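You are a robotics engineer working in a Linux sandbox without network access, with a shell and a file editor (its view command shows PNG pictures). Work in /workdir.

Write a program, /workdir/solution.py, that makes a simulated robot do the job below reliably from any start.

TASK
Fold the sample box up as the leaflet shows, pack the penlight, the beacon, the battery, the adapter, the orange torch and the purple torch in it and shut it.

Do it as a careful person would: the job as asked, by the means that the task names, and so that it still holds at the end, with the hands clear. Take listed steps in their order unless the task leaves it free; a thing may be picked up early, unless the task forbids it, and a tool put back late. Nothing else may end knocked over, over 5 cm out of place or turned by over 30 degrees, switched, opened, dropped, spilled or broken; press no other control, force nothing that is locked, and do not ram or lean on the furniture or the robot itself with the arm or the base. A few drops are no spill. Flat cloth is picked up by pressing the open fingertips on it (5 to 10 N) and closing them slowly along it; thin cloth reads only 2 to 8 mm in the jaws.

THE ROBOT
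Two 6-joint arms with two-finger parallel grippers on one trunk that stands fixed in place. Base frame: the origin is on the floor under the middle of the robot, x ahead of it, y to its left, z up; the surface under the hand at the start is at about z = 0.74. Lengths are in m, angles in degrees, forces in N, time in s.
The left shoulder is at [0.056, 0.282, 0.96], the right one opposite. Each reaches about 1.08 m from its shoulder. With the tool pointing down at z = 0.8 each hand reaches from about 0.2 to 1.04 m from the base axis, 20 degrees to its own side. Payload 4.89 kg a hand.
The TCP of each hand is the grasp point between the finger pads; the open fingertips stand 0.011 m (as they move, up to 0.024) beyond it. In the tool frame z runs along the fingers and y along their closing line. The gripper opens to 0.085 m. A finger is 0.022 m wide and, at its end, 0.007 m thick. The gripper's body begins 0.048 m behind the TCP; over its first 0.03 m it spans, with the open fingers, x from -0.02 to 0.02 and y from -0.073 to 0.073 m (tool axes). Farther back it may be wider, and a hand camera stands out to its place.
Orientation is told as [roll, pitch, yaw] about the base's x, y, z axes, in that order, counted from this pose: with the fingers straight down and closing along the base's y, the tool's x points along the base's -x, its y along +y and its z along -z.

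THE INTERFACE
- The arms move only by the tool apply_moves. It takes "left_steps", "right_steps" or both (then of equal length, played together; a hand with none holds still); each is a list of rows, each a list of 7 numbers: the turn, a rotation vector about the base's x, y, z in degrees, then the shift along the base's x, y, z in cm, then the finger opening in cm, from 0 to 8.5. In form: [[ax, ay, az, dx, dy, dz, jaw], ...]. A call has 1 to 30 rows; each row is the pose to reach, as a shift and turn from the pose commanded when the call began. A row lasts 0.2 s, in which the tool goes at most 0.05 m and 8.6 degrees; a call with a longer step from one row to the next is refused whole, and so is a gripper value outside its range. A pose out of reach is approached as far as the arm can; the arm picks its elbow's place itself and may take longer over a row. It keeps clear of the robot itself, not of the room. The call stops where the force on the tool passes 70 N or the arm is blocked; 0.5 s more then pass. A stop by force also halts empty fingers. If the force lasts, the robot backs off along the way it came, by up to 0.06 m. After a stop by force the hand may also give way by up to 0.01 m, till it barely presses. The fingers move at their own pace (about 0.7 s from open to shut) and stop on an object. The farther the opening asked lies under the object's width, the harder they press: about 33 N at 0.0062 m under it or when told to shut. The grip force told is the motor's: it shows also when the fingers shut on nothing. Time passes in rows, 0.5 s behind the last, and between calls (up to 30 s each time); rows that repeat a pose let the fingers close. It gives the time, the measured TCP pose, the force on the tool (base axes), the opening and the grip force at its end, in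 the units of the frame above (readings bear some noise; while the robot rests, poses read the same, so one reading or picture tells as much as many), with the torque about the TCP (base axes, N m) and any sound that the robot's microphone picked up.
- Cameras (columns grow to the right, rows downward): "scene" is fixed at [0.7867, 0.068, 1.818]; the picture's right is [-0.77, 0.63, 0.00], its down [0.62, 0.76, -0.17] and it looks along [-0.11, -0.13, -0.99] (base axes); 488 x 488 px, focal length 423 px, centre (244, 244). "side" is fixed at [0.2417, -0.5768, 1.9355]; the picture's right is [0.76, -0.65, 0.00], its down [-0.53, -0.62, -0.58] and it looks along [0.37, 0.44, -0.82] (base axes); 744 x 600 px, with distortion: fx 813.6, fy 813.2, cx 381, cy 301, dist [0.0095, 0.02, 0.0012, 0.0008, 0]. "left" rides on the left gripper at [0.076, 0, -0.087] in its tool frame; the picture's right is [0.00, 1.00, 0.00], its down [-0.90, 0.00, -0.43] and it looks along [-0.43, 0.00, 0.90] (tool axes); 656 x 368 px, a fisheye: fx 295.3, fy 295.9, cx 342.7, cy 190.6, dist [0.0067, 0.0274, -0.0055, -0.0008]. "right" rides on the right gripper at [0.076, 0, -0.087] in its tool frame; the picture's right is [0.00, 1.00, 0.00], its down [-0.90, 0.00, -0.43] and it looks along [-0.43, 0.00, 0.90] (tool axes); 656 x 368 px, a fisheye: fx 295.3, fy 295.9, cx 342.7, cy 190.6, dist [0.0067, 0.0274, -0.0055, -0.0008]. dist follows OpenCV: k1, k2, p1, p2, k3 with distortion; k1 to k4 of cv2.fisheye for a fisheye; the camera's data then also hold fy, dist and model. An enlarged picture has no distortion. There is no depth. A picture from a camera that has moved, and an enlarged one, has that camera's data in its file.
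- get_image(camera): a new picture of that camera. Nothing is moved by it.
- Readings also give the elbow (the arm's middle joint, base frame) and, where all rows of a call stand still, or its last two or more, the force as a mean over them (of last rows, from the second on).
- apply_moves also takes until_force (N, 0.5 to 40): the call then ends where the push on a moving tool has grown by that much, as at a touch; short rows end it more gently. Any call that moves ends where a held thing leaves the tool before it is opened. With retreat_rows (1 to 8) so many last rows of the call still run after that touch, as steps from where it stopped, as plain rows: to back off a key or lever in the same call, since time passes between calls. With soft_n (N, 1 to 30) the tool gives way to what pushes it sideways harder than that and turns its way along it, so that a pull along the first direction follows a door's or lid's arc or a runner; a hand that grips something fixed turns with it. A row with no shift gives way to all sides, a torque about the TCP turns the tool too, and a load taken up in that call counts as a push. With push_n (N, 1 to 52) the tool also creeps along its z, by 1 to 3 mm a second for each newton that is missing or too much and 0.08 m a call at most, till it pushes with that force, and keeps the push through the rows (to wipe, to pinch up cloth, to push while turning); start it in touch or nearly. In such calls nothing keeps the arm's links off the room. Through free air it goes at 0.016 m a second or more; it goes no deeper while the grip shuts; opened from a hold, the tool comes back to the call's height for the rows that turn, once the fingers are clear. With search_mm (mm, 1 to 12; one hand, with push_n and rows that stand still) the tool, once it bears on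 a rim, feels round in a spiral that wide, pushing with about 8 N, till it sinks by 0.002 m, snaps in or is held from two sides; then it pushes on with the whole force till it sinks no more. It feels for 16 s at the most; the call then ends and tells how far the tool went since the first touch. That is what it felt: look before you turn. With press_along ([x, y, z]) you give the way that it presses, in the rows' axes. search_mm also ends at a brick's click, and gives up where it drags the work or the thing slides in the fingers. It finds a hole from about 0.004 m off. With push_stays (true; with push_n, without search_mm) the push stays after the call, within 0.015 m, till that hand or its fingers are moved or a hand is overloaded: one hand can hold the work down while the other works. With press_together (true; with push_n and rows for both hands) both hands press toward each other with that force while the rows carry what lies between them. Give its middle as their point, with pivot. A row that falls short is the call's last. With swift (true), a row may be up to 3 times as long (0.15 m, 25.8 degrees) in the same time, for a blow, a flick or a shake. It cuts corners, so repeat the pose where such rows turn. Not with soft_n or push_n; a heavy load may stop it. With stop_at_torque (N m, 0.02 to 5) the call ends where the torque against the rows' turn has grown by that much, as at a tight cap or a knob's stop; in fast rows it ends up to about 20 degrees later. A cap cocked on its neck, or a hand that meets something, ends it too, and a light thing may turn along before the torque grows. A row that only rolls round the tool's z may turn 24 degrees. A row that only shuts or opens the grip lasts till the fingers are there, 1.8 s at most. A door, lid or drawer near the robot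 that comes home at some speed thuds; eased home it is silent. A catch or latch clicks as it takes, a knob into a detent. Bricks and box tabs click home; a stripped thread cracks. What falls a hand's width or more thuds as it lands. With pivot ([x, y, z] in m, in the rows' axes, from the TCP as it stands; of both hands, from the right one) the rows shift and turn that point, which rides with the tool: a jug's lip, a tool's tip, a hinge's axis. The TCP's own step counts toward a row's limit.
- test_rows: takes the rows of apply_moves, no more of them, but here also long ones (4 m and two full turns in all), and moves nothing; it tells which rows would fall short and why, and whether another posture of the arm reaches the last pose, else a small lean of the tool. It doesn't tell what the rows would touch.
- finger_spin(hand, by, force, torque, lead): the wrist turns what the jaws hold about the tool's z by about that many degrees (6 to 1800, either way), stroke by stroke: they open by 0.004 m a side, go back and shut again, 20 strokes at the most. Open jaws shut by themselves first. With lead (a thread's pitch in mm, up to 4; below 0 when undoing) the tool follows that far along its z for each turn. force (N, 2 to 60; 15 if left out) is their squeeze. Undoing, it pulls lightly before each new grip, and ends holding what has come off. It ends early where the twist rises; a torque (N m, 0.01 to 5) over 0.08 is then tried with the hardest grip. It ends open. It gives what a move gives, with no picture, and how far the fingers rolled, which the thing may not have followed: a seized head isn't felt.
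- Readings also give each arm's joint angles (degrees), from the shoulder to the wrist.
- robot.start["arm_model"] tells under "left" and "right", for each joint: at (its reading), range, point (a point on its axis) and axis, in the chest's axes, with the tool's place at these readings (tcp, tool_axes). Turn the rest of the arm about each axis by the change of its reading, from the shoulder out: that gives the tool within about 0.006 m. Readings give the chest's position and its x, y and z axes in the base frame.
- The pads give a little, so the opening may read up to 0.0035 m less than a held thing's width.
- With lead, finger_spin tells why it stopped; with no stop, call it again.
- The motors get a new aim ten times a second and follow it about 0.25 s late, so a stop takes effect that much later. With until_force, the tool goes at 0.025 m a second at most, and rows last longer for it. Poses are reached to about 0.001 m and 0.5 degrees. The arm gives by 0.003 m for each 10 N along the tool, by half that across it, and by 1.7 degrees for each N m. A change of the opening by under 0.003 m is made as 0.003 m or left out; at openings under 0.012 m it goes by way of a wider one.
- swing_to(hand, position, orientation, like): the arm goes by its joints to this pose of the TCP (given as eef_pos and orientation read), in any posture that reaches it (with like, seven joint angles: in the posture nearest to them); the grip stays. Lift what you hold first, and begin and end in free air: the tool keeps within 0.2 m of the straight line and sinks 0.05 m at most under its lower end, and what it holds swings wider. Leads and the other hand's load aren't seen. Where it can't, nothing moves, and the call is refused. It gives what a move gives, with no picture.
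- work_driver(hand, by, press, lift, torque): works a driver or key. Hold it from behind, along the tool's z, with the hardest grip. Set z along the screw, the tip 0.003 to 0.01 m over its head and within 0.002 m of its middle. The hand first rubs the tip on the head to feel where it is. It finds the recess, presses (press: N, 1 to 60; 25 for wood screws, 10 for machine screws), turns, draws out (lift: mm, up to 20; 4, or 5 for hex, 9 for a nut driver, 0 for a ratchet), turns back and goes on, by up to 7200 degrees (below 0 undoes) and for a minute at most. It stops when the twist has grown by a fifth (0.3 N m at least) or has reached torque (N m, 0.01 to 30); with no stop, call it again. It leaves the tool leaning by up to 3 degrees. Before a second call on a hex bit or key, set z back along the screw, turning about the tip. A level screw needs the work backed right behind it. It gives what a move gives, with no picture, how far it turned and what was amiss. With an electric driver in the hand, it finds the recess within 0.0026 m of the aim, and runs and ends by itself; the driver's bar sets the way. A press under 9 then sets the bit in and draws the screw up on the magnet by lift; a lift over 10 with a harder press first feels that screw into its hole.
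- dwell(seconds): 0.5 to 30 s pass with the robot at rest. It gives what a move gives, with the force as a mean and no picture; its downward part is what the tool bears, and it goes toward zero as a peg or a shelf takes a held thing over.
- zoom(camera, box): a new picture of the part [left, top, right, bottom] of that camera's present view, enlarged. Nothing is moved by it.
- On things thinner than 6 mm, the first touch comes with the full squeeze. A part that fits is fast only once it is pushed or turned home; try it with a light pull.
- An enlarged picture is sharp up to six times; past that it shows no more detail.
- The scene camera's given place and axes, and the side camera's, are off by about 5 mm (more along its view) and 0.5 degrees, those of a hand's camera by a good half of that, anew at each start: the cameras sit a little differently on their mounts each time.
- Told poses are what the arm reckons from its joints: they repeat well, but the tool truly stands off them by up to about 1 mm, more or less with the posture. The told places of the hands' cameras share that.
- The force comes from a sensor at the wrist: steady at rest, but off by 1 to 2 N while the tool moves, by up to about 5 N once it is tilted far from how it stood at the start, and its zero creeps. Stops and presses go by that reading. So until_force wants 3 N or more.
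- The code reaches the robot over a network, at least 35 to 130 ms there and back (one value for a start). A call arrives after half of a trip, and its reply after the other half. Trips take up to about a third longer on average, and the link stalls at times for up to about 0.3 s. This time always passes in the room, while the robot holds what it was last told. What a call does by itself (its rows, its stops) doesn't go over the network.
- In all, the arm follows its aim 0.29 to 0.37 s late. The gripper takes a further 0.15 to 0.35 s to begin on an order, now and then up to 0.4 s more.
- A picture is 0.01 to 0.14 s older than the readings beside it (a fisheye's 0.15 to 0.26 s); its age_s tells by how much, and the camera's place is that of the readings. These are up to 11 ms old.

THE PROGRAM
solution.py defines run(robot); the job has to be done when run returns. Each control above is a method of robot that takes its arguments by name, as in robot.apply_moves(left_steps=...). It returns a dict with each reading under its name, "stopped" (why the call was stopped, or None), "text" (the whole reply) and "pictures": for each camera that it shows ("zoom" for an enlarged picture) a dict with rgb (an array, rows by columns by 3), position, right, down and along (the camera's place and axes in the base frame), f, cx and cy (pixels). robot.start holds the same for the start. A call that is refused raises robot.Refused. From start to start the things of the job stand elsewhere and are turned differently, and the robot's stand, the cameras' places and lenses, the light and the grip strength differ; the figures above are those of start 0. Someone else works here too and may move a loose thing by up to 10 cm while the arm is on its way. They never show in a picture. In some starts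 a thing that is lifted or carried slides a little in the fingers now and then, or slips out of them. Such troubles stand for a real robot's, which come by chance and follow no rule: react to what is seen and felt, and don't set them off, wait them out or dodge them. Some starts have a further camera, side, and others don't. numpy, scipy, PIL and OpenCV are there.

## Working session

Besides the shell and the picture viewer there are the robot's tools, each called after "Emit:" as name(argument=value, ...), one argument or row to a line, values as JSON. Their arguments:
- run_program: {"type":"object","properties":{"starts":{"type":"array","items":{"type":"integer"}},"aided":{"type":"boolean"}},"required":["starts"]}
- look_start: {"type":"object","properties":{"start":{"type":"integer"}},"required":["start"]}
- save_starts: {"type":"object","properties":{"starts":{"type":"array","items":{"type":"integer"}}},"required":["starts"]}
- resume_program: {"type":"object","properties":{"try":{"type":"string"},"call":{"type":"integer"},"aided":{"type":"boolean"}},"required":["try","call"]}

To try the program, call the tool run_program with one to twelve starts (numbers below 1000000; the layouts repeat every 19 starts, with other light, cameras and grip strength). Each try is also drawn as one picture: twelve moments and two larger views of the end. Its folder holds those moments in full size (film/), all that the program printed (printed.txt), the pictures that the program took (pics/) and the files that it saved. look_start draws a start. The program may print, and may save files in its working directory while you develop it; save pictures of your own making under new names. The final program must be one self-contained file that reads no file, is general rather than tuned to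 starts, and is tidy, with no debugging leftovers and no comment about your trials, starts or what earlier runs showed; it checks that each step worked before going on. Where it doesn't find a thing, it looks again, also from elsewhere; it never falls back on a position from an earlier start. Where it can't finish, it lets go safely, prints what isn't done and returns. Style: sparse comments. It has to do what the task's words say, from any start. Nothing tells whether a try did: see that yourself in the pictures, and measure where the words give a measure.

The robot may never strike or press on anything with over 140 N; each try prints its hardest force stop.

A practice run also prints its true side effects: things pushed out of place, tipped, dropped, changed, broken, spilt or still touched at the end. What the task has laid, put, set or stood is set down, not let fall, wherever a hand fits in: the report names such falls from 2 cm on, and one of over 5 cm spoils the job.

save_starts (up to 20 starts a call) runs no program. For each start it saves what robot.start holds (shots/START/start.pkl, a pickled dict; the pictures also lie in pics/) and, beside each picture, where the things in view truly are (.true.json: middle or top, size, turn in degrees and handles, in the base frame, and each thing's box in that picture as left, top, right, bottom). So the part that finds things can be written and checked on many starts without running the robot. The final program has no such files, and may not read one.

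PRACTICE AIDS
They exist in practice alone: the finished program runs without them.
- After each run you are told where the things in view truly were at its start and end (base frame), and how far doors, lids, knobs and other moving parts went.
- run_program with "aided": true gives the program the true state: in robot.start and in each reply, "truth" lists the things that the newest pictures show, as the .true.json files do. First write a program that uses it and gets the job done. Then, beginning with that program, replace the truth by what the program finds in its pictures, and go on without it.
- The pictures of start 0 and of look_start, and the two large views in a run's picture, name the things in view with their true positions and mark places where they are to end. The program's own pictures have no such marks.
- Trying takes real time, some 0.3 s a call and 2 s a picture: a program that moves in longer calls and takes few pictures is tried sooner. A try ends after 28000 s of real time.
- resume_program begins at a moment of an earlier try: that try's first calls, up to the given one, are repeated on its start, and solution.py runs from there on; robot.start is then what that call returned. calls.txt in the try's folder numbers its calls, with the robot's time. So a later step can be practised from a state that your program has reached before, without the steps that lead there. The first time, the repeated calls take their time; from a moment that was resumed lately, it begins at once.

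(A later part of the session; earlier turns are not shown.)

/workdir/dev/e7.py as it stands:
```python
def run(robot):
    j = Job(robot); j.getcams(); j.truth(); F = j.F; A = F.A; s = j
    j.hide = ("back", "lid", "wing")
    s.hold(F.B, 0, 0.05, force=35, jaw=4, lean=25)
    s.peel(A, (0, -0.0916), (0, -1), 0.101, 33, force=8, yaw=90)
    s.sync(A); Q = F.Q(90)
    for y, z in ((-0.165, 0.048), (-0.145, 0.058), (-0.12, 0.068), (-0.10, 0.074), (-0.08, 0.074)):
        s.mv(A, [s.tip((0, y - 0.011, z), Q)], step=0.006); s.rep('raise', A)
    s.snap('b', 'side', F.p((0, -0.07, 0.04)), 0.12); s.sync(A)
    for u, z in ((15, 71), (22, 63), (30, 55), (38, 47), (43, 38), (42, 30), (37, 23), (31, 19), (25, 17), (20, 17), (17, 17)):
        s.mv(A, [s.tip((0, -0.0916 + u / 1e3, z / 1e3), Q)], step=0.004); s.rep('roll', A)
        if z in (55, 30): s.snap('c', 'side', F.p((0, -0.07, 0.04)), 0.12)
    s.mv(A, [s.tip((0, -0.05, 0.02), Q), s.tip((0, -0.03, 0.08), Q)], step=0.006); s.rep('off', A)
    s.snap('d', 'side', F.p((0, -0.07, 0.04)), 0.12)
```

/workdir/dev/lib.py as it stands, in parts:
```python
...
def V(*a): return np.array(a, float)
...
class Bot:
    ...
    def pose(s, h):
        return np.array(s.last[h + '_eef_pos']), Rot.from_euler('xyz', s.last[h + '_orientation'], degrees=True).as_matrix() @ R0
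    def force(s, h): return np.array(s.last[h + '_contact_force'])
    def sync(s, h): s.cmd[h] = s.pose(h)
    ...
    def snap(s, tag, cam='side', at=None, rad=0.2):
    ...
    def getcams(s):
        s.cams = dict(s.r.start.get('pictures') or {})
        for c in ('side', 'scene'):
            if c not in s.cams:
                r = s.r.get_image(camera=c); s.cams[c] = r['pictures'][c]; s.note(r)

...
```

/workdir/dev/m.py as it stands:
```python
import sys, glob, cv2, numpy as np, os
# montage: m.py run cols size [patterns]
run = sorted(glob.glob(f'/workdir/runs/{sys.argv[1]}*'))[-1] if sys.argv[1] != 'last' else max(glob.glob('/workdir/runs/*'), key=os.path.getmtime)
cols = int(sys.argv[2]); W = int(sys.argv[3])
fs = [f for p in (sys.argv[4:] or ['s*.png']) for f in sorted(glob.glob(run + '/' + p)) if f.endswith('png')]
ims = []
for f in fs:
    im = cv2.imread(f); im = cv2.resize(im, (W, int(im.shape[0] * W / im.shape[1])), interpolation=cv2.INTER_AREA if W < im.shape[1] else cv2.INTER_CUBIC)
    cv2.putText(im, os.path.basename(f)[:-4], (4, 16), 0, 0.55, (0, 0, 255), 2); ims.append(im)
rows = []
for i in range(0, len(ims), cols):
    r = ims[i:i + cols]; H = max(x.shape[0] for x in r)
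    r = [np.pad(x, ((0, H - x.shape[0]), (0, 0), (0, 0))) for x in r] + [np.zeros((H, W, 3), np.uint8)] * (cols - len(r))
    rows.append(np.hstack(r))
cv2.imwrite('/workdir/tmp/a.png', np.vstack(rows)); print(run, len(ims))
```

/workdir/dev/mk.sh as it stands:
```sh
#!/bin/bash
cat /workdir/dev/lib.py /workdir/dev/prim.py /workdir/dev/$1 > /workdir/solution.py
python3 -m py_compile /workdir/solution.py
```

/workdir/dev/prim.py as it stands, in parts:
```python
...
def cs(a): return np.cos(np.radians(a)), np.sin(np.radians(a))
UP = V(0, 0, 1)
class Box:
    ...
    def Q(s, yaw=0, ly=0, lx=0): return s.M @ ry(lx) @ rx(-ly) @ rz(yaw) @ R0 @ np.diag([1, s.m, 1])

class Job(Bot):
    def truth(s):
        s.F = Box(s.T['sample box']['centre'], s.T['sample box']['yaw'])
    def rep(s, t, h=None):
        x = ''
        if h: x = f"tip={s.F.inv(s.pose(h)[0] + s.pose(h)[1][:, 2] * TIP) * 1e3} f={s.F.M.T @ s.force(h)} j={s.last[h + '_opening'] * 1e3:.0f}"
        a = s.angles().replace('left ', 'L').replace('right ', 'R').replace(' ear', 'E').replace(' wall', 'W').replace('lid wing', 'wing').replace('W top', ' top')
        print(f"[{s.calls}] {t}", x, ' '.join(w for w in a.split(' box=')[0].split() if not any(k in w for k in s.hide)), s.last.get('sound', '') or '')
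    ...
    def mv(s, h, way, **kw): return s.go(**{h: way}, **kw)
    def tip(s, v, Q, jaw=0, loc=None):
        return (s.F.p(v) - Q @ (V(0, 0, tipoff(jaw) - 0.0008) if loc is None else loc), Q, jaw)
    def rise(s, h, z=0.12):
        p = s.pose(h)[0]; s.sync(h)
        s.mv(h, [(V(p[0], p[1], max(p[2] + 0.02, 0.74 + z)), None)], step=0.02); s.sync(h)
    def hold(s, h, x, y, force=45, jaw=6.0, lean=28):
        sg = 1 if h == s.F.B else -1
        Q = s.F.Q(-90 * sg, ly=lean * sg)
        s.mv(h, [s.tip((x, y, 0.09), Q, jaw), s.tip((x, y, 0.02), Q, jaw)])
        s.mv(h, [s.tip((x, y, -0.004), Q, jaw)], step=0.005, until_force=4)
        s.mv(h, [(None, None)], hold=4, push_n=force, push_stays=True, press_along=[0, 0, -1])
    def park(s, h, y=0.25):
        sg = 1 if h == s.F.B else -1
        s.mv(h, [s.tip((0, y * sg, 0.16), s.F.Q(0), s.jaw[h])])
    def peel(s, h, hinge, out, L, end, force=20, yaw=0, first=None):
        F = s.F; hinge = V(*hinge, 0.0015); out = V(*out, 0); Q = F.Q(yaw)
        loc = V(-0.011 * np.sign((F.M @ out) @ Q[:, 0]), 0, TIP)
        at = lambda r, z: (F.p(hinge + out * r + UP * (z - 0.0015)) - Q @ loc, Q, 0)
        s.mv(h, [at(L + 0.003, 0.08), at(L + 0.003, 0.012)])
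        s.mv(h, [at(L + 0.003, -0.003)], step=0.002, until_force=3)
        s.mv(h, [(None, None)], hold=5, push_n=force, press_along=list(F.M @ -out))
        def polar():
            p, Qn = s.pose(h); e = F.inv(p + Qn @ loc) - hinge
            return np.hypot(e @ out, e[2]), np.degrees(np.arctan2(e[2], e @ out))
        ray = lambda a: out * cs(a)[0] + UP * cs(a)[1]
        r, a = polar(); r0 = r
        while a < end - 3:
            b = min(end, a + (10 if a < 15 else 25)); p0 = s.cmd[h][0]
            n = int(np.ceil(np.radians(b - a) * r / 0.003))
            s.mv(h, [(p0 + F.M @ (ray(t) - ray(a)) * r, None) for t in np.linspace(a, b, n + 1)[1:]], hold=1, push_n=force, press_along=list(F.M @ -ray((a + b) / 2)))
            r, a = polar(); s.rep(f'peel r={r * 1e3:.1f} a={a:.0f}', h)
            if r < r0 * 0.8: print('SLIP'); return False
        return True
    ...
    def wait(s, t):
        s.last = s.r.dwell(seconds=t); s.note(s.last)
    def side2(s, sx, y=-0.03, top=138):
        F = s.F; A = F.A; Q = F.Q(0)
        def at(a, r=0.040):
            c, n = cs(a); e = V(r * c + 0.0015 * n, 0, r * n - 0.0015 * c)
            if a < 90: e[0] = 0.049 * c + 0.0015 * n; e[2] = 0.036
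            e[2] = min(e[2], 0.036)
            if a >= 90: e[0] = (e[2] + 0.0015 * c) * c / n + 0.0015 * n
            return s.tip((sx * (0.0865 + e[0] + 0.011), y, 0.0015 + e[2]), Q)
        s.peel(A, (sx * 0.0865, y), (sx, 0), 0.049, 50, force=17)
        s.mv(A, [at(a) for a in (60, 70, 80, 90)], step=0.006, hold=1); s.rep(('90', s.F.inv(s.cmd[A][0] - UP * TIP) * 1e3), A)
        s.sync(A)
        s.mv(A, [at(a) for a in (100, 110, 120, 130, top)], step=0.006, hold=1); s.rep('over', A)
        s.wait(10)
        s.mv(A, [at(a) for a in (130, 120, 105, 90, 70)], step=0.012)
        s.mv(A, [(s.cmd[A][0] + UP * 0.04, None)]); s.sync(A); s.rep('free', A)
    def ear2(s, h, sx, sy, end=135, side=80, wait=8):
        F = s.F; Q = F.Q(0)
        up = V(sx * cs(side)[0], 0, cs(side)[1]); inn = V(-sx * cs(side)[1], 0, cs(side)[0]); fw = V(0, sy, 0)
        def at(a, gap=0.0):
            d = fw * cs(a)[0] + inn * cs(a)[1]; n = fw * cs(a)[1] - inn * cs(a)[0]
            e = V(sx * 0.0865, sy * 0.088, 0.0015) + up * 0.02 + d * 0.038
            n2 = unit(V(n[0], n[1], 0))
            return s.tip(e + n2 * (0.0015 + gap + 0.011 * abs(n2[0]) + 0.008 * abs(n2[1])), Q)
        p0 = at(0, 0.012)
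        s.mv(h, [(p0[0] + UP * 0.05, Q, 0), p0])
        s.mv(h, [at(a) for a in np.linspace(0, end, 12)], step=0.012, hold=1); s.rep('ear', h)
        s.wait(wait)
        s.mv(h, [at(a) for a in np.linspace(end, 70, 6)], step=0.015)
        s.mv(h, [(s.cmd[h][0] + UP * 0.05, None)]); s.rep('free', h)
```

Emit:
resume_program(
  try="014_start1",
  call=65,
  aided=true,
)

```text
start 1: the program ran to its end; ended at 217 s after 32 calls; force stops 0; side effects: sample box is still touched; picture: runs/016_start1/film.png
truly, at the start (base frame, m): sample box middle [0.62, -0.182, 0.741], turned -5.0 degrees; penlight middle [0.651, 0.302, 0.749], turned -40.0 degrees; sample box inside top [0.62, -0.18, 0.743], turned -5.0 degrees; beacon middle [0.884, 0.322, 0.753], turned 3.0 degrees; battery middle [0.758, 0.243, 0.748], turned -129.0 degrees; adapter middle [0.814, -0.505, 0.751], turned -67.0 degrees; torch middle [0.543, -0.462, 0.751], turned -17.0 degrees; torch middle [0.645, -0.481, 0.751], turned -20.0 degrees; sample box lid flap middle [0.648, 0.151, 0.741], turned to 0.0 degrees (shut 90.0, open 0.0); sample box left lid wing middle [0.539, 0.056, 0.741], turned to 0.0 degrees (shut 90.0, open 0.0); sample box lid middle [0.639, 0.044, 0.741], turned to 0.0 degrees (shut 90.0, open 0.0); sample box inner wall middle [0.606, -0.353, 0.741], turned to 0.0 degrees (shut 90.0, open 0.0); sample box wall top middle [0.608, -0.326, 0.741], turned to -0.0 degrees (shut 90.0, open 0.0); sample box right lid wing middle [0.74, 0.039, 0.741], turned to 0.0 degrees (shut 90.0, open 0.0); sample box front wall middle [0.61, -0.298, 0.741], turned to -0.0 degrees (shut 90.0, open 0.0); sample box right front ear middle [0.721, -0.308, 0.741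], turned to -0.0 degrees (shut 90.0, open 0.0)
truly, at the end (base frame, m): sample box middle [0.625, -0.183, 0.741], turned -5.0 degrees; penlight middle [0.651, 0.302, 0.749], turned -40.0 degrees; sample box inside top [0.626, -0.181, 0.743], turned -5.0 degrees; beacon middle [0.884, 0.322, 0.753], turned 3.0 degrees; battery middle [0.758, 0.243, 0.748], turned -129.0 degrees; adapter middle [0.814, -0.505, 0.751], turned -67.0 degrees; torch middle [0.543, -0.462, 0.751], turned -17.0 degrees; torch middle [0.645, -0.481, 0.751], turned -20.0 degrees; sample box back wall middle [0.635, -0.067, 0.741], turned to 0.3 degrees (shut 90.0, open 0.0); sample box right back ear middle [0.7, -0.095, 0.772], turned to 79.0 degrees (shut 90.0, open 0.0); sample box left back ear middle [0.567, -0.084, 0.772], turned to 78.8 degrees (shut 90.0, open 0.0); sample box right side middle [0.718, -0.191, 0.765], turned to 75.5 degrees (shut 90.0, open 0.0); sample box left side middle [0.533, -0.175, 0.765], turned to 75.2 degrees (shut 90.0, open 0.0); sample box left front ear middle [0.552, -0.271, 0.773], turned to 77.9 degrees (shut 90.0, open 0.0); sample box right front ear middle [0.682, -0.282, 0.772], turned to 78.4 degrees (shut 90.0, open 0.0); sample box front wall middle [0.615, -0.299, 0.744], turned to 5.3 degrees (shut 90.0, open 0.0)
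truly, parts that move: sample box lid flap turns from 90 (shut) to 0 (open) degrees: 0 at the start, 0 to 0 on the way, 0 at the end; sample box left lid wing turns from 90 (shut) to 0 (open) degrees: 0 at the start, 0 to 0 on the way, 0 at the end; sample box lid turns from 90 (shut) to 0 (open) degrees: 0 at the start, -0.2 to 0 on the way, -0.1 at the end; sample box inner wall turns from 90 (shut) to 0 (open) degrees: 0 at the start, 0 to 15.5 on the way, 1.9 at the end; sample box wall top turns from 90 (shut) to 0 (open) degrees: -0 at the start, -0 to 78.3 on the way, 38.5 at the end; sample box right lid wing turns from 90 (shut) to 0 (open) degrees: 0 at the start, 0 to 0 on the way, 0 at the end; sample box front wall turns from 90 (shut) to 0 (open) degrees: -0 at the start, -0 to 21.3 on the way, 5.3 at the end; sample box right front ear turns from 90 (shut) to 0 (open) degrees: -0 at the start, -0 to 78.4 on the way, 78.4 at the end
[9] peel r=101.3 a=9 tip=[   0.6 -202.6   18. ] f=[-0.9 -6.4  0.3] j=0 frontW=6 innerW=4 Lside=75 Rside=76 top=4 
[10] peel r=100.5 a=20 tip=[   0.5 -197.3   35.1] f=[-0.4 -6.   0.2] j=0 frontW=11 innerW=9 Lside=75 Rside=76 top=10 
[11] peel r=98.6 a=33 tip=[   0.7 -184.9   55.8] f=[-1.6 -6.3  2.2] j=0 frontW=19 innerW=14 Lside=75 Rside=76 top=16 
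[12] raise tip=[   0.4 -176.    49.1] f=[-1.5 -5.5  3.9] j=0 frontW=3 innerW=16 Lside=75 Rside=76 top=46 
[13] raise tip=[   0.3 -154.5   58.3] f=[ 1.3 -3.   2.3] j=0 frontW=6 innerW=16 LfrontE=78 RfrontE=78 top=67 
[14] raise tip=[  -0.7 -129.2   67.5] f=[ 0.  -2.6  0.5] j=0 frontW=21 innerW=14 LfrontE=78 RfrontE=78 top=78 
[15] raise tip=[  -0.1 -109.2   73.3] f=[-0.5 -0.3  0.2] j=0 frontW=5 innerW=2 LfrontE=78 RfrontE=78 top=38 
[16] raise tip=[ -0.9 -89.   73.6] f=[-0.2  0.8  0.6] j=0 frontW=5 innerW=2 LfrontE=78 RfrontE=78 top=38 
[18] roll tip=[  0.5 -77.1  71. ] f=[0.1 0.2 0.5] j=0 frontW=5 innerW=2 LfrontE=78 RfrontE=78 top=38 
[19] roll tip=[  0.6 -69.2  62.5] f=[ 0.   0.  -0.1] j=0 frontW=5 innerW=2 LfrontE=78 RfrontE=78 top=38 
[20] roll tip=[  0.5 -61.8  54.5] f=[-0.3  0.7  0.1] j=0 frontW=5 LfrontE=78 RfrontE=78 Rside=76 top=38 
[22] roll tip=[  0.8 -54.1  46.4] f=[-0.3  0.2  0.7] j=0 frontW=5 LfrontE=78 RfrontE=78 Rside=76 top=38 
[23] roll tip=[  0.1 -48.4  37.8] f=[-0.3  0.5  0.9] j=0 frontW=5 LfrontE=78 RfrontE=78 Rside=76 top=38 
[24] roll tip=[  0.3 -49.8  29.8] f=[0.  0.  0.7] j=0 frontW=5 LfrontE=78 Lside=75 RfrontE=78 top=38 
[26] roll tip=[  0.7 -54.5  22.9] f=[0.  0.6 0.6] j=0 frontW=5 innerW=2 LfrontE=78 RfrontE=78 top=38 
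[27] roll tip=[  0.2 -60.4  18.7] f=[-0.3  0.4  0.7] j=0 frontW=5 innerW=2 LfrontE=78 RfrontE=78 top=38 
[28] roll tip=[  0.7 -66.5  17.1] f=[-1.  -0.5  0.6] j=0 frontW=5 innerW=2 LfrontE=78 RfrontE=78 top=38 
[29] roll tip=[  0.6 -71.8  17. ] f=[-0.3  0.2  0.7] j=0 frontW=5 innerW=2 LfrontE=78 RfrontE=78 top=38 
[30] roll tip=[  0.5 -74.4  17.2] f=[-0.3 -0.   0.7] j=0 frontW=5 innerW=2 LfrontE=78 RfrontE=78 top=38 
[31] off tip=[  0.6 -30.   80.3] f=[-0.6 -0.6  0.1] j=0 frontW=5 LfrontE=78 Lside=75 RfrontE=78 Rside=76
```

```bash
cd /workdir; sed -i 's/0.101, 33, force=8/0.101, 46, force=6/; s/for y, z in ((-0.165, 0.048), (-0.145, 0.058), (-0.12, 0.068), (-0.10, 0.074), (-0.08, 0.074))/for y, z in ((-0.14, 0.072), (-0.12, 0.074), (-0.10, 0.074), (-0.08, 0.074))/' dev/e7.py; dev/mk.sh e7.py; grep -n "peel\|for y" dev/e7.py
```

```text
5:    s.peel(A, (0, -0.0916), (0, -1), 0.101, 46, force=6, yaw=90)
7:    for y, z in ((-0.14, 0.072), (-0.12, 0.074), (-0.10, 0.074), (-0.08, 0.074)):
```

Emit:
resume_program(
  try="014_start1",
  call=65,
  aided=true,
)

```text
start 1: the program ran to its end; ended at 217 s after 31 calls; force stops 0; side effects: sample box is still touched; picture: runs/017_start1/film.png
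truly, at the start (base frame, m): sample box middle [0.62, -0.182, 0.741], turned -5.0 degrees; penlight middle [0.651, 0.302, 0.749], turned -40.0 degrees; sample box inside top [0.62, -0.18, 0.743], turned -5.0 degrees; beacon middle [0.884, 0.322, 0.753], turned 3.0 degrees; battery middle [0.758, 0.243, 0.748], turned -129.0 degrees; adapter middle [0.814, -0.505, 0.751], turned -67.0 degrees; torch middle [0.543, -0.462, 0.751], turned -17.0 degrees; torch middle [0.645, -0.481, 0.751], turned -20.0 degrees; sample box lid flap middle [0.648, 0.151, 0.741], turned to 0.0 degrees (shut 90.0, open 0.0); sample box left lid wing middle [0.539, 0.056, 0.741], turned to 0.0 degrees (shut 90.0, open 0.0); sample box lid middle [0.639, 0.044, 0.741], turned to 0.0 degrees (shut 90.0, open 0.0); sample box inner wall middle [0.606, -0.353, 0.741], turned to 0.0 degrees (shut 90.0, open 0.0); sample box wall top middle [0.608, -0.326, 0.741], turned to -0.0 degrees (shut 90.0, open 0.0); sample box right lid wing middle [0.74, 0.039, 0.741], turned to 0.0 degrees (shut 90.0, open 0.0); sample box front wall middle [0.61, -0.298, 0.741], turned to -0.0 degrees (shut 90.0, open 0.0); sample box right front ear middle [0.721, -0.308, 0.741], turned to -0.0 degrees (shut 90.0, open 0.0)
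truly, at the end (base frame, m): sample box middle [0.625, -0.183, 0.741], turned -5.0 degrees; penlight middle [0.651, 0.302, 0.749], turned -40.0 degrees; sample box inside top [0.625, -0.181, 0.743], turned -5.0 degrees; beacon middle [0.884, 0.322, 0.753], turned 3.0 degrees; battery middle [0.758, 0.243, 0.748], turned -129.0 degrees; adapter middle [0.814, -0.505, 0.751], turned -67.0 degrees; torch middle [0.543, -0.462, 0.751], turned -17.0 degrees; torch middle [0.645, -0.481, 0.751], turned -20.0 degrees; sample box back wall middle [0.635, -0.067, 0.741], turned to 0.3 degrees (shut 90.0, open 0.0); sample box right back ear middle [0.699, -0.096, 0.772], turned to 79.0 degrees (shut 90.0, open 0.0); sample box left back ear middle [0.566, -0.084, 0.772], turned to 78.8 degrees (shut 90.0, open 0.0); sample box right side middle [0.717, -0.191, 0.765], turned to 75.5 degrees (shut 90.0, open 0.0); sample box left side middle [0.532, -0.175, 0.765], turned to 75.2 degrees (shut 90.0, open 0.0); sample box right front ear middle [0.682, -0.282, 0.772], turned to 78.4 degrees (shut 90.0, open 0.0); sample box left front ear middle [0.552, -0.271, 0.773], turned to 77.9 degrees (shut 90.0, open 0.0); sample box front wall middle [0.615, -0.299, 0.746], turned to 9.6 degrees (shut 90.0, open 0.0)
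truly, parts that move: sample box lid flap turns from 90 (shut) to 0 (open) degrees: 0 at the start, 0 to 0 on the way, 0 at the end; sample box left lid wing turns from 90 (shut) to 0 (open) degrees: 0 at the start, 0 to 0 on the way, 0 at the end; sample box lid turns from 90 (shut) to 0 (open) degrees: 0 at the start, -0.2 to 0 on the way, -0.1 at the end; sample box inner wall turns from 90 (shut) to 0 (open) degrees: 0 at the start, -1.6 to 12.9 on the way, -1.5 at the end; sample box wall top turns from 90 (shut) to 0 (open) degrees: -0 at the start, -0 to 14.9 on the way, 8.5 at the end; sample box right lid wing turns from 90 (shut) to 0 (open) degrees: 0 at the start, 0 to 0 on the way, 0 at the end; sample box front wall turns from 90 (shut) to 0 (open) degrees: -0 at the start, -0 to 31.4 on the way, 9.6 at the end; sample box right front ear turns from 90 (shut) to 0 (open) degrees: -0 at the start, -0 to 78.4 on the way, 78.4 at the end
[9] peel r=101.7 a=9 tip=[  -0.  -203.    17.9] f=[-1.3 -3.7  0.1] j=0 frontW=6 innerW=3 Lside=75 Rside=76 top=4 
[10] peel r=100.9 a=19 tip=[   0.2 -197.9   34.4] f=[-0.1 -3.7 -0.3] j=0 frontW=12 innerW=7 Lside=75 Rside=76 top=8 
[11] peel r=99.7 a=45 tip=[   0.2 -173.4   71.7] f=[-0.4 -4.6  1.8] j=0 frontW=31 innerW=13 Lside=75 Rside=76 top=15 
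[12] raise tip=[   0.  -149.2   71.4] f=[-0.  -1.   0.6] j=0 frontW=10 innerW=-2 LfrontE=78 RfrontE=78 top=8 
[13] raise tip=[   0.  -129.6   73.6] f=[-0.8  0.2  0.2] j=0 frontW=10 innerW=-2 LfrontE=78 RfrontE=78 top=8 
[14] raise tip=[  -0.3 -110.    73.5] f=[-1.  -0.2  0.3] j=0 frontW=10 innerW=-2 LfrontE=78 RfrontE=78 top=8 
[15] raise tip=[ -0.8 -89.3  73.9] f=[-0.4 -0.   0.1] j=0 frontW=10 LfrontE=78 RfrontE=78 Rside=76 top=8 
[17] roll tip=[  0.5 -76.9  70.7] f=[ 0.1 -0.2  0.5] j=0 frontW=10 LfrontE=78 RfrontE=78 Rside=76 top=8 
[18] roll tip=[  1.1 -69.9  62.6] f=[-0.7  0.1  0.7] j=0 frontW=10 LfrontE=78 RfrontE=78 Rside=76 top=8 
[19] roll tip=[  1.  -61.9  54.6] f=[-0.5  0.4  0.5] j=0 frontW=10 LfrontE=78 RfrontE=78 Rside=76 top=8 
[21] roll tip=[  0.9 -54.1  46.8] f=[-1.   0.2  0.4] j=0 frontW=10 LfrontE=78 RfrontE=78 Rside=76 top=8 
[22] roll tip=[ -0.  -48.5  37.9] f=[-0.3 -0.   0.8] j=0 frontW=10 LfrontE=78 RfrontE=78 Rside=76 top=8 
[23] roll tip=[  0.6 -49.6  29.6] f=[-0.1 -0.2  0.8] j=0 frontW=10 LfrontE=78 RfrontE=78 Rside=76 top=8 
[25] roll tip=[  0.8 -55.   22.9] f=[-0.1  0.5  0.8] j=0 frontW=10 LfrontE=78 RfrontE=78 Rside=76 top=8 
[26] roll tip=[  0.2 -61.   18.6] f=[-0.8  0.   0.5] j=0 frontW=10 LfrontE=78 RfrontE=78 Rside=76 top=8 
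[27] roll tip=[  1.  -66.8  16.9] f=[-1.1  0.   0.4] j=0 frontW=10 innerW=-2 LfrontE=78 RfrontE=78 top=8 
[28] roll tip=[  0.6 -72.2  16.7] f=[-1.2 -0.   0.6] j=0 frontW=10 innerW=-2 LfrontE=78 RfrontE=78 top=8 
[29] roll tip=[  0.9 -74.7  16.3] f=[-0.5  0.1  0.3] j=0 frontW=10 innerW=-2 LfrontE=78 RfrontE=78 top=8 
[30] off tip=[  1.2 -30.   80.4] f=[-0.4  0.2  0.3] j=0 frontW=10 LfrontE=78 Lside=75 RfrontE=78 Rside=76
```

```bash
cd /workdir; cat > dev/e7.py <<'EOF'
def run(robot):
    j = Job(robot); j.getcams(); j.truth(); F = j.F; A = F.A; s = j
    j.hide = ("back", "lid", "wing")
    s.hold(F.B, 0, 0.05, force=35, jaw=4, lean=25)
    s.peel(A, (0, -0.0916), (0, -1), 0.101, 46, force=7, yaw=90)
    p = s.pose(A)[0]; s.sync(A); Q = F.Q(90)
    s.mv(A, [s.tip((0, -0.207, 0.055), Q), s.tip((0, -0.212, 0.03), Q), s.tip((0, -0.21, 0.006), Q)], step=0.01); s.sync(A); s.rep('free', A)
    s.mv(A, [s.tip((0, y - 0.011, z), Q) for y, z in ((-0.19, 0.014), (-0.17, 0.042), (-0.145, 0.062), (-0.12, 0.072), (-0.10, 0.074), (-0.08, 0.074))], step=0.008); s.rep('raise', A)
    s.snap('b', 'side', F.p((0, -0.07, 0.04)), 0.12); s.sync(A)
    for u, z in ((15, 71), (22, 63), (30, 55), (38, 47), (43, 38), (42, 30), (37, 23), (31, 19), (25, 17), (20, 17), (17, 17)):
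        s.mv(A, [s.tip((0, -0.0916 + u / 1e3, z / 1e3), Q)], step=0.004); s.rep('roll', A)
        if z in (55, 30): s.snap('c', 'side', F.p((0, -0.07, 0.04)), 0.12)
    s.mv(A, [s.tip((0, -0.05, 0.02), Q), s.tip((0, -0.03, 0.08), Q)], step=0.006); s.rep('off', A)
    s.snap('d', 'side', F.p((0, -0.07, 0.04)), 0.12)
EOF
dev/mk.sh e7.py
```

```text
(no output)
```

Emit:
resume_program(
  try="014_start1",
  call=65,
  aided=true,
)

```text
start 1: the program ran to its end; ended at 224 s after 29 calls; force stops 7, the hardest at 83 N; side effects: sample box is still touched; sample box inner is still touched; picture: runs/018_start1/film.png
truly, at the start (base frame, m): sample box middle [0.62, -0.182, 0.741], turned -5.0 degrees; penlight middle [0.651, 0.302, 0.749], turned -40.0 degrees; sample box inside top [0.62, -0.18, 0.743], turned -5.0 degrees; beacon middle [0.884, 0.322, 0.753], turned 3.0 degrees; battery middle [0.758, 0.243, 0.748], turned -129.0 degrees; adapter middle [0.814, -0.505, 0.751], turned -67.0 degrees; torch middle [0.543, -0.462, 0.751], turned -17.0 degrees; torch middle [0.645, -0.481, 0.751], turned -20.0 degrees; sample box lid flap middle [0.648, 0.151, 0.741], turned to 0.0 degrees (shut 90.0, open 0.0); sample box left lid wing middle [0.539, 0.056, 0.741], turned to 0.0 degrees (shut 90.0, open 0.0); sample box lid middle [0.639, 0.044, 0.741], turned to 0.0 degrees (shut 90.0, open 0.0); sample box inner wall middle [0.606, -0.353, 0.741], turned to 0.0 degrees (shut 90.0, open 0.0); sample box wall top middle [0.608, -0.326, 0.741], turned to -0.0 degrees (shut 90.0, open 0.0); sample box right lid wing middle [0.74, 0.039, 0.741], turned to 0.0 degrees (shut 90.0, open 0.0); sample box front wall middle [0.61, -0.298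, 0.741], turned to -0.0 degrees (shut 90.0, open 0.0); sample box right front ear middle [0.721, -0.308, 0.741], turned to -0.0 degrees (shut 90.0, open 0.0)
truly, at the end (base frame, m): sample box middle [0.629, -0.18, 0.741], turned -4.0 degrees; penlight middle [0.651, 0.302, 0.749], turned -40.0 degrees; sample box inside top [0.629, -0.178, 0.743], turned -4.0 degrees; beacon middle [0.884, 0.322, 0.753], turned 3.0 degrees; battery middle [0.758, 0.243, 0.748], turned -129.0 degrees; adapter middle [0.814, -0.505, 0.751], turned -67.0 degrees; torch middle [0.543, -0.462, 0.751], turned -17.0 degrees; torch middle [0.645, -0.481, 0.751], turned -20.0 degrees; sample box inner wall middle [0.625, -0.237, 0.795], turned to 17.9 degrees (shut 90.0, open 0.0); sample box wall top middle [0.623, -0.264, 0.792], turned to 61.9 degrees (shut 90.0, open 0.0); sample box front wall middle [0.622, -0.269, 0.766], turned to 94.8 degrees (shut 90.0, open 0.0); sample box back wall middle [0.638, -0.064, 0.741], turned to 0.0 degrees (shut 90.0, open 0.0); sample box left back ear middle [0.572, -0.082, 0.77], turned to 78.8 degrees (shut 90.0, open 0.0); sample box right back ear middle [0.7, -0.091, 0.77], turned to 79.0 degrees (shut 90.0, open 0.0); sample box right front ear middle [0.692, -0.255, 0.769], turned to 128.5 degrees (shut 90.0, open 0.0); sample box left front ear middle [0.556, -0.244, 0.769], turned to 129.5 degrees (shut 90.0, open 0.0)
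truly, parts that move: sample box lid flap turns from 90 (shut) to 0 (open) degrees: 0 at the start, 0 to 0 on the way, 0 at the end; sample box left lid wing turns from 90 (shut) to 0 (open) degrees: 0 at the start, 0 to 0 on the way, 0 at the end; sample box lid turns from 90 (shut) to 0 (open) degrees: 0 at the start, -0.2 to 0 on the way, -0.1 at the end; sample box inner wall turns from 90 (shut) to 0 (open) degrees: 0 at the start, -0.3 to 18.4 on the way, 17.9 at the end; sample box wall top turns from 90 (shut) to 0 (open) degrees: -0 at the start, -0 to 61.9 on the way, 61.9 at the end; sample box right lid wing turns from 90 (shut) to 0 (open) degrees: 0 at the start, 0 to 0 on the way, 0 at the end; sample box front wall turns from 90 (shut) to 0 (open) degrees: -0 at the start, -0 to 101.2 on the way, 94.8 at the end; sample box right front ear turns from 90 (shut) to 0 (open) degrees: -0 at the start, -0 to 138.4 on the way, 128.5 at the end
 73.6] f=[-1.8 -1.8  0.9] j=0 frontW=91 innerW=5 LfrontE=95 RfrontE=95 top=22 
[15] roll tip=[  0.5 -78.   71.5] f=[-0.9 -4.6  1.6] j=0 frontW=96 innerW=8 LfrontE=115 RfrontE=117 top=32 
[16] roll tip=[  0.8 -70.   64.5] f=[-1.6 -4.   4. ] j=0 frontW=98 innerW=10 LfrontE=124 RfrontE=130 top=46 
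[17] roll tip=[  0.9 -65.4  60.4] f=[ -2.6 -12.9  13.1] j=0 frontW=100 innerW=11 LfrontE=132 RfrontE=137 top=52 
[19] roll tip=[  1.8 -62.5  59.7] f=[ -5.8 -27.5  29.9] j=0 frontW=101 innerW=13 LfrontE=135 RfrontE=136 top=52 
[20] roll tip=[  2.2 -61.   58.5] f=[-11.6 -39.9  49.2] j=0 frontW=101 innerW=14 LfrontE=137 RfrontE=138 top=53 
  STOP row 3 (right hand): the force on the tool passed its limit at 72 N (the readings are from after the stop); the commanded pose is now the measured one
[21] roll tip=[  4.6 -59.6  60.8] f=[-1.3 -1.4  9.9] j=0 frontW=99 innerW=11 LfrontE=133 RfrontE=133 top=55 
  STOP row 9 (right hand): the force on the tool passed its limit at 76 N (the readings are from after the stop); the commanded pose is now the measured one
[23] roll tip=[  6.  -58.2  60.1] f=[-3.3 -1.6  8.7] j=0 frontW=99 innerW=13 LfrontE=134 RfrontE=133 top=56 
  STOP row 10 (right hand): the force on the tool passed its limit at 77 N (the readings are from after the stop); the commanded pose is now the measured one
[24] roll tip=[  7.6 -58.   58.8] f=[-2.4 -2.3  7.6] j=0 frontW=98 innerW=16 LfrontE=134 RfrontE=134 top=56 
  STOP row 10 (right hand): the force on the tool passed its limit at 76 N (the readings are from after the stop); the commanded pose is now the measured one
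[25] roll tip=[  8.8 -58.5  57.6] f=[-2.6 -1.9  8. ] j=0 frontW=97 innerW=18 LfrontE=134 RfrontE=134 top=57 
  STOP row 10 (right hand): the force on the tool passed its limit at 74 N (the readings are from after the stop); the commanded pose is now the measured one
[26] roll tip=[  9.7 -59.5  57.1] f=[-2.7 -2.8  7.5] j=0 frontW=96 innerW=18 LfrontE=133 RfrontE=133 top=59 
  STOP row 10 (right hand): the force on the tool passed its limit at 76 N (the readings are from after the stop); the commanded pose is now the measured one
[27] roll tip=[ 10.8 -60.4  56.6] f=[-2.8 -2.2  7.4] j=0 frontW=95 innerW=18 LfrontE=131 RfrontE=130 top=61 
  STOP row 7 (right hand): the force on the tool passed its limit at 83 N (the readings are from after the stop); the commanded pose is now the measured one
[28] off tip=[ 11.6 -58.9  57. ] f=[-3.9 -3.5  9.5] j=0 frontW=95 innerW=18 LfrontE=130 RfrontE=129 top=62
```

```bash
cd /workdir; python3 dev/m.py last 2 744; head -5 runs/018_start1/printed.txt
```

```text
/workdir/runs/018_start1 4
[9] peel r=101.4 a=9 tip=[   0.4 -202.7   17.9] f=[-0.5 -5.5  0.2] j=0 frontW=6 innerW=4 Lside=75 Rside=76 top=4 
[10] peel r=100.7 a=19 tip=[   0.3 -197.8   34.6] f=[-0.1 -5.6  0.6] j=0 frontW=11 innerW=8 Lside=75 Rside=76 top=9 
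[11] peel r=98.1 a=45 tip=[   0.4 -172.    70.9] f=[-0.1 -5.1  2.6] j=0 frontW=29 innerW=14 Lside=75 Rside=76 top=20 
[12] free tip=[   0.3 -208.8    6. ] f=[0.3 0.1 1.1] j=0 frontW=7 innerW=-0 Lside=75 Rside=76 top=4 
[13] raise tip=[ -0.8 -90.9  73.6] f=[-1.8 -1.8  0.9] j=0 frontW=91 innerW=5 LfrontE=95 RfrontE=95 top=22 
```

View /workdir/tmp/a.png

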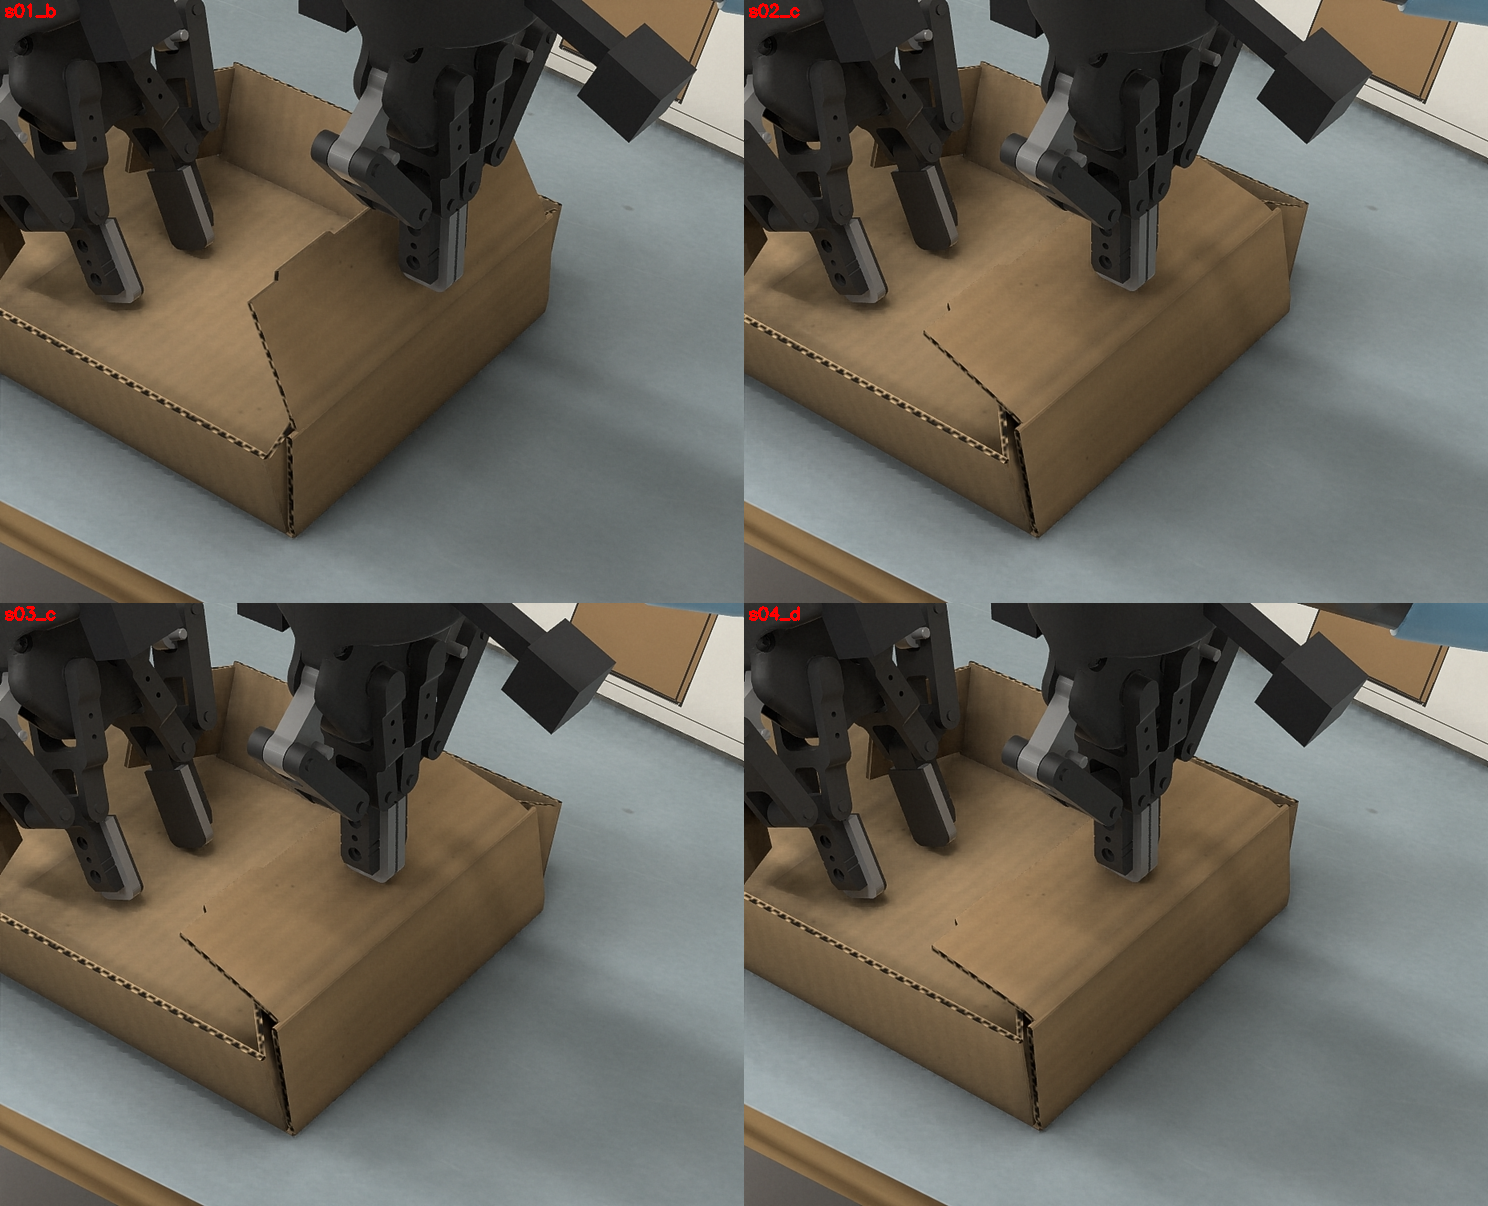

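```bash
cd /workdir
python3 - <<'EOF'
import re
s=open('dev/prim.py').read()
i=s.index("    def side2"); k=s.index("    def ear2")
s=s[:i]+'''    def side2(s, sx, y=-0.03, top=138):
        F = s.F; A = F.A; Q = F.Q(0)
        def at(a, r=0.040):
            c, n = cs(a); e = V(r * c + 0.0015 * n, 0, r * n - 0.0015 * c)
            if a < 90: e[0] = 0.049 * c + 0.0015 * n; e[2] = 0.033
            e[2] = min(e[2], 0.033)
            if a >= 90: e[0] = (e[2] + 0.0015 * c) * c / n + 0.0015 * n
            return s.tip((sx * (0.0865 + e[0] + 0.011), y, 0.0015 + e[2]), Q)
        s.peel(A, (sx * 0.0865, y), (sx, 0), 0.049, 58, force=17)
        s.mv(A, [at(a) for a in (65, 72, 80, 90)], step=0.006, hold=1); s.rep('90', A)
        s.sync(A)
        s.mv(A, [at(a) for a in (100, 110, 120, 130, 140, top)], step=0.006, hold=1); s.rep('over', A)
        s.wait(10); s.rep('over', A)
        s.mv(A, [at(a) for a in (140, 130, 120, 105, 90, 75)], step=0.012)
        s.mv(A, [(s.cmd[A][0] + UP * 0.04, None)]); s.sync(A); s.rep('free', A)
'''+s[k:]
s=s.replace("r, a = polar(); s.rep(f'peel r={r * 1e3:.1f} a={a:.0f}', h)","r, a = polar()")
open('dev/prim.py','w').write(s)
EOF
cat > dev/e6.py <<'EOF'
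def run(robot):
    j = Job(robot); j.getcams(); j.truth(); F = j.F; j.hide = ('W', 'lid', 'wing', 'top')
    j.park(F.A, 0.2)
    j.hold(F.B, -0.015, 0.04)
    j.side2(1, top=155)
    j.snap('a', 'side', F.p((0, 0, 0.03)), 0.16)
    j.rise(F.B, 0.05); j.truth()
    j.park(F.A, 0.2)
    j.hold(F.B, 0.015, 0.04)
    j.side2(-1, top=160); j.truth()
    j.snap('a', 'side', F.p((0, 0, 0.03)), 0.16)
    j.ear2(F.A, -1, -1, side=88); j.ear2(F.A, 1, -1, side=88)
    j.park(F.A, 0.2); j.rise(F.B); j.park(F.B, 0.2); j.truth()
    j.hold(F.A, 0, -0.01, force=20, jaw=4, lean=15)
    j.ear2(F.B, -1, 1, side=88); j.ear2(F.B, 1, 1, side=88)
    j.park(F.B, 0.2); j.rise(F.A); j.park(F.A, 0.2); j.rep('end')
    j.snap('b', 'side', F.p((0, 0, 0.03)), 0.16); j.rep('end')
EOF
sed -i 's/p0 = at(0, 0.012)/p0 = at(-25, 0.012)/; s/np.linspace(0, end, 12)\]/np.linspace(-25, end, 14)]/' dev/prim.py
dev/mk.sh e6.py
```

```text
(no output)
```

Emit:
run_program(
  starts=[1],
  aided=true,
)

```text
start 1: the program ran to its end; ended at 177 s after 68 calls; force stops 0; side effects: none; picture: runs/019_start1/film.png
truly, at the start (base frame, m): sample box middle [0.62, -0.182, 0.741], turned -5.0 degrees; penlight middle [0.651, 0.302, 0.749], turned -40.0 degrees; sample box inside top [0.62, -0.18, 0.743], turned -5.0 degrees; beacon middle [0.884, 0.322, 0.753], turned 3.0 degrees; battery middle [0.758, 0.243, 0.748], turned -129.0 degrees; adapter middle [0.814, -0.505, 0.751], turned -67.0 degrees; torch middle [0.543, -0.462, 0.751], turned -17.0 degrees; torch middle [0.645, -0.481, 0.751], turned -20.0 degrees; sample box lid flap middle [0.648, 0.151, 0.741], turned to 0.0 degrees (shut 90.0, open 0.0); sample box left lid wing middle [0.539, 0.056, 0.741], turned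 to 0.0 degrees (shut 90.0, open 0.0); sample box lid middle [0.639, 0.044, 0.741], turned to 0.0 degrees (shut 90.0, open 0.0); sample box inner wall middle [0.606, -0.353, 0.741], turned to 0.0 degrees (shut 90.0, open 0.0); sample box wall top middle [0.608, -0.326, 0.741], turned to -0.0 degrees (shut 90.0, open 0.0); sample box right lid wing middle [0.74, 0.039, 0.741], turned to 0.0 degrees (shut 90.0, open 0.0); sample box front wall middle [0.61, -0.298, 0.741], turned to -0.0 degrees (shut 90.0, open 0.0); sample box right front ear middle [0.721, -0.308, 0.741], turned to -0.0 degrees (shut 90.0, open 0.0)
truly, at the end (base frame, m): sample box middle [0.623, -0.182, 0.741], turned -5.0 degrees; penlight middle [0.651, 0.302, 0.749], turned -40.0 degrees; sample box inside top [0.624, -0.181, 0.743], turned -5.0 degrees; beacon middle [0.884, 0.322, 0.753], turned 3.0 degrees; battery middle [0.758, 0.243, 0.748], turned -129.0 degrees; adapter middle [0.814, -0.505, 0.751], turned -67.0 degrees; torch middle [0.543, -0.462, 0.751], turned -17.0 degrees; torch middle [0.645, -0.481, 0.751], turned -20.0 degrees; sample box inner wall middle [0.609, -0.353, 0.742], turned to -0.0 degrees (shut 90.0, open 0.0); sample box lid middle [0.642, 0.044, 0.742], turned to -0.1 degrees (shut 90.0, open 0.0); sample box wall top middle [0.611, -0.326, 0.742], turned to 0.2 degrees (shut 90.0, open 0.0); sample box right front ear middle [0.676, -0.281, 0.769], turned to 79.0 degrees (shut 90.0, open 0.0); sample box left front ear middle [0.557, -0.271, 0.768], turned to 79.5 degrees (shut 90.0, open 0.0); sample box right back ear middle [0.693, -0.094, 0.769], turned to 78.9 degrees (shut 90.0, open 0.0); sample box left back ear middle [0.57, -0.084, 0.768], turned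 to 79.8 degrees (shut 90.0, open 0.0); sample box front wall middle [0.614, -0.298, 0.742], turned to 0.0 degrees (shut 90.0, open 0.0)
truly, parts that move: sample box lid flap turns from 90 (shut) to 0 (open) degrees: 0 at the start, 0 to 0 on the way, 0 at the end; sample box left lid wing turns from 90 (shut) to 0 (open) degrees: 0 at the start, 0 to 0 on the way, -0 at the end; sample box lid turns from 90 (shut) to 0 (open) degrees: 0 at the start, -0.4 to 0 on the way, -0.1 at the end; sample box inner wall turns from 90 (shut) to 0 (open) degrees: 0 at the start, 0 to 0 on the way, -0 at the end; sample box wall top turns from 90 (shut) to 0 (open) degrees: -0 at the start, -0 to 0.2 on the way, 0.2 at the end; sample box right lid wing turns from 90 (shut) to 0 (open) degrees: 0 at the start, 0 to 0 on the way, -0 at the end; sample box front wall turns from 90 (shut) to 0 (open) degrees: -0 at the start, -0 to 0.2 on the way, 0 at the end; sample box right front ear turns from 90 (shut) to 0 (open) degrees: -0 at the start, -34.1 to 134.1 on the way, 79 at the end
[12] 90 tip=[ 95.  -28.9  28.3] f=[4.7 0.4 1.8] j=0 LbackE=0 Lside=0 RbackE=0 RfrontE=-0 Rside=95 
[13] over tip=[ 64.9 -29.8  25.5] f=[10.8  0.2 11.6] j=0 LbackE=0 Lside=0 RbackE=-19 RfrontE=-19 Rside=144 
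[14] over tip=[ 63.5 -29.8  23.3] f=[7.6 0.5 8.6] j=0 LbackE=0 Lside=0 RbackE=-34 RfrontE=-34 Rside=148 
[16] free tip=[109.7 -29.7  73.1] f=[-1.   0.8  0.2] j=0 LbackE=0 Lside=0 RbackE=-16 RfrontE=-16 Rside=88 
[32] 90 tip=[-98.7 -29.9  33.7] f=[-4.7  1.4  2.4] j=0 LbackE=1 LfrontE=-0 Lside=86 RbackE=-16 Rside=88 
[33] over tip=[-62.4 -29.9  22.6] f=[-14.   -1.8  17.3] j=0 LbackE=-29 LfrontE=-29 Lside=148 RbackE=-16 Rside=88 
[34] over tip=[-60.  -29.9  19. ] f=[-5.2  0.   7.7] j=0 LbackE=-58 LfrontE=-58 Lside=154 RbackE=-16 Rside=88 
[36] free tip=[-110.2  -29.7   75. ] f=[-0.2  0.3  0.1] j=0 LbackE=-31 LfrontE=-31 Lside=92 RbackE=-16 Rside=88 
[39] ear tip=[-49.6 -71.8  22.5] f=[ 0.1 -0.8  0.4] j=0 LfrontE=135 Lside=89 RbackE=-16 Rside=88 
[42] free tip=[ -55.8 -113.2   72.2] f=[-0.3  0.1 -0.1] j=0 LfrontE=80 Lside=86 RbackE=-16 Rside=88 
[44] ear tip=[ 50.3 -72.   22.2] f=[-0.3 -0.6  1.5] j=0 LfrontE=80 Lside=86 RbackE=-16 RfrontE=134 Rside=88 
[47] free tip=[  56.1 -113.3   72.8] f=[-0.6 -0.4  0. ] j=0 Lside=86 RbackE=-16 RfrontE=79 Rside=84 
[56] ear tip=[-50.1  71.9  23. ] f=[-0.4  0.9  0. ] j=0 LbackE=136 LfrontE=80 Lside=90 RfrontE=79 Rside=84 
[59] free tip=[-57.  113.5  73.4] f=[-0.6 -0.4  0.2] j=0 LbackE=80 LfrontE=80 Lside=86 RfrontE=79 Rside=84 
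[61] ear tip=[48.8 72.2 23.1] f=[-1.   0.5  0.2] j=0 LbackE=80 LfrontE=80 Lside=86 RbackE=134 RfrontE=79 Rside=89 
[64] free tip=[ 55.  113.7  73.7] f=[-1.  -0.6 -0.3] j=0 LbackE=80 LfrontE=80 Lside=86 RbackE=79 RfrontE=79 Rside=84 
[67] end  LbackE=80 LfrontE=80 RbackE=79 RfrontE=79 
[68] end  LbackE=80 LfrontE=80 RbackE=79 RfrontE=79
```

```bash
cd /workdir
cat > dev/e7.py <<'EOF'
def run(robot):
    j = Job(robot); j.getcams(); j.truth(); F = j.F; A = F.A; s = j
    j.hide = ("back", "lid", "wing")
    s.hold(F.B, 0, 0.05, force=35, jaw=4, lean=25)
    s.peel(A, (0, -0.0916), (0, -1), 0.101, 50, force=8, yaw=90)
    p = s.pose(A)[0]; s.sync(A); Q = F.Q(90)
    s.mv(A, [s.tip((0, -0.207, 0.055), Q), s.tip((0, -0.212, 0.03), Q), s.tip((0, -0.21, 0.006), Q)], step=0.01); s.sync(A); s.rep('free', A)
    s.mv(A, [s.tip((0, y - 0.011, z), Q) for y, z in ((-0.19, 0.014), (-0.17, 0.042), (-0.145, 0.062), (-0.12, 0.072), (-0.10, 0.074), (-0.08, 0.074))], step=0.008); s.rep('raise', A)
    s.sync(A)
    for u, z in ((12, 70), (18, 63), (25, 55), (32, 47), (38, 38), (39, 30), (36, 23), (31, 19), (25, 17), (20, 17), (17, 17)):
        s.mv(A, [s.tip((0, -0.0916 + u / 1e3, z / 1e3), Q)], step=0.004); s.rep('roll', A)
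        if z in (55, 30): s.snap('c', 'side', F.p((0, -0.07, 0.04)), 0.12)
        if np.linalg.norm(s.force(A)) > 35: break
    s.mv(A, [s.tip((0, -0.05, max(0.02, z / 1e3 + 0.01)), Q), s.tip((0, -0.03, 0.08), Q)], step=0.006); s.rep('off', A)
    s.snap('d', 'side', F.p((0, -0.07, 0.04)), 0.12)
EOF
dev/mk.sh e7.py
```

```text
(no output)
```

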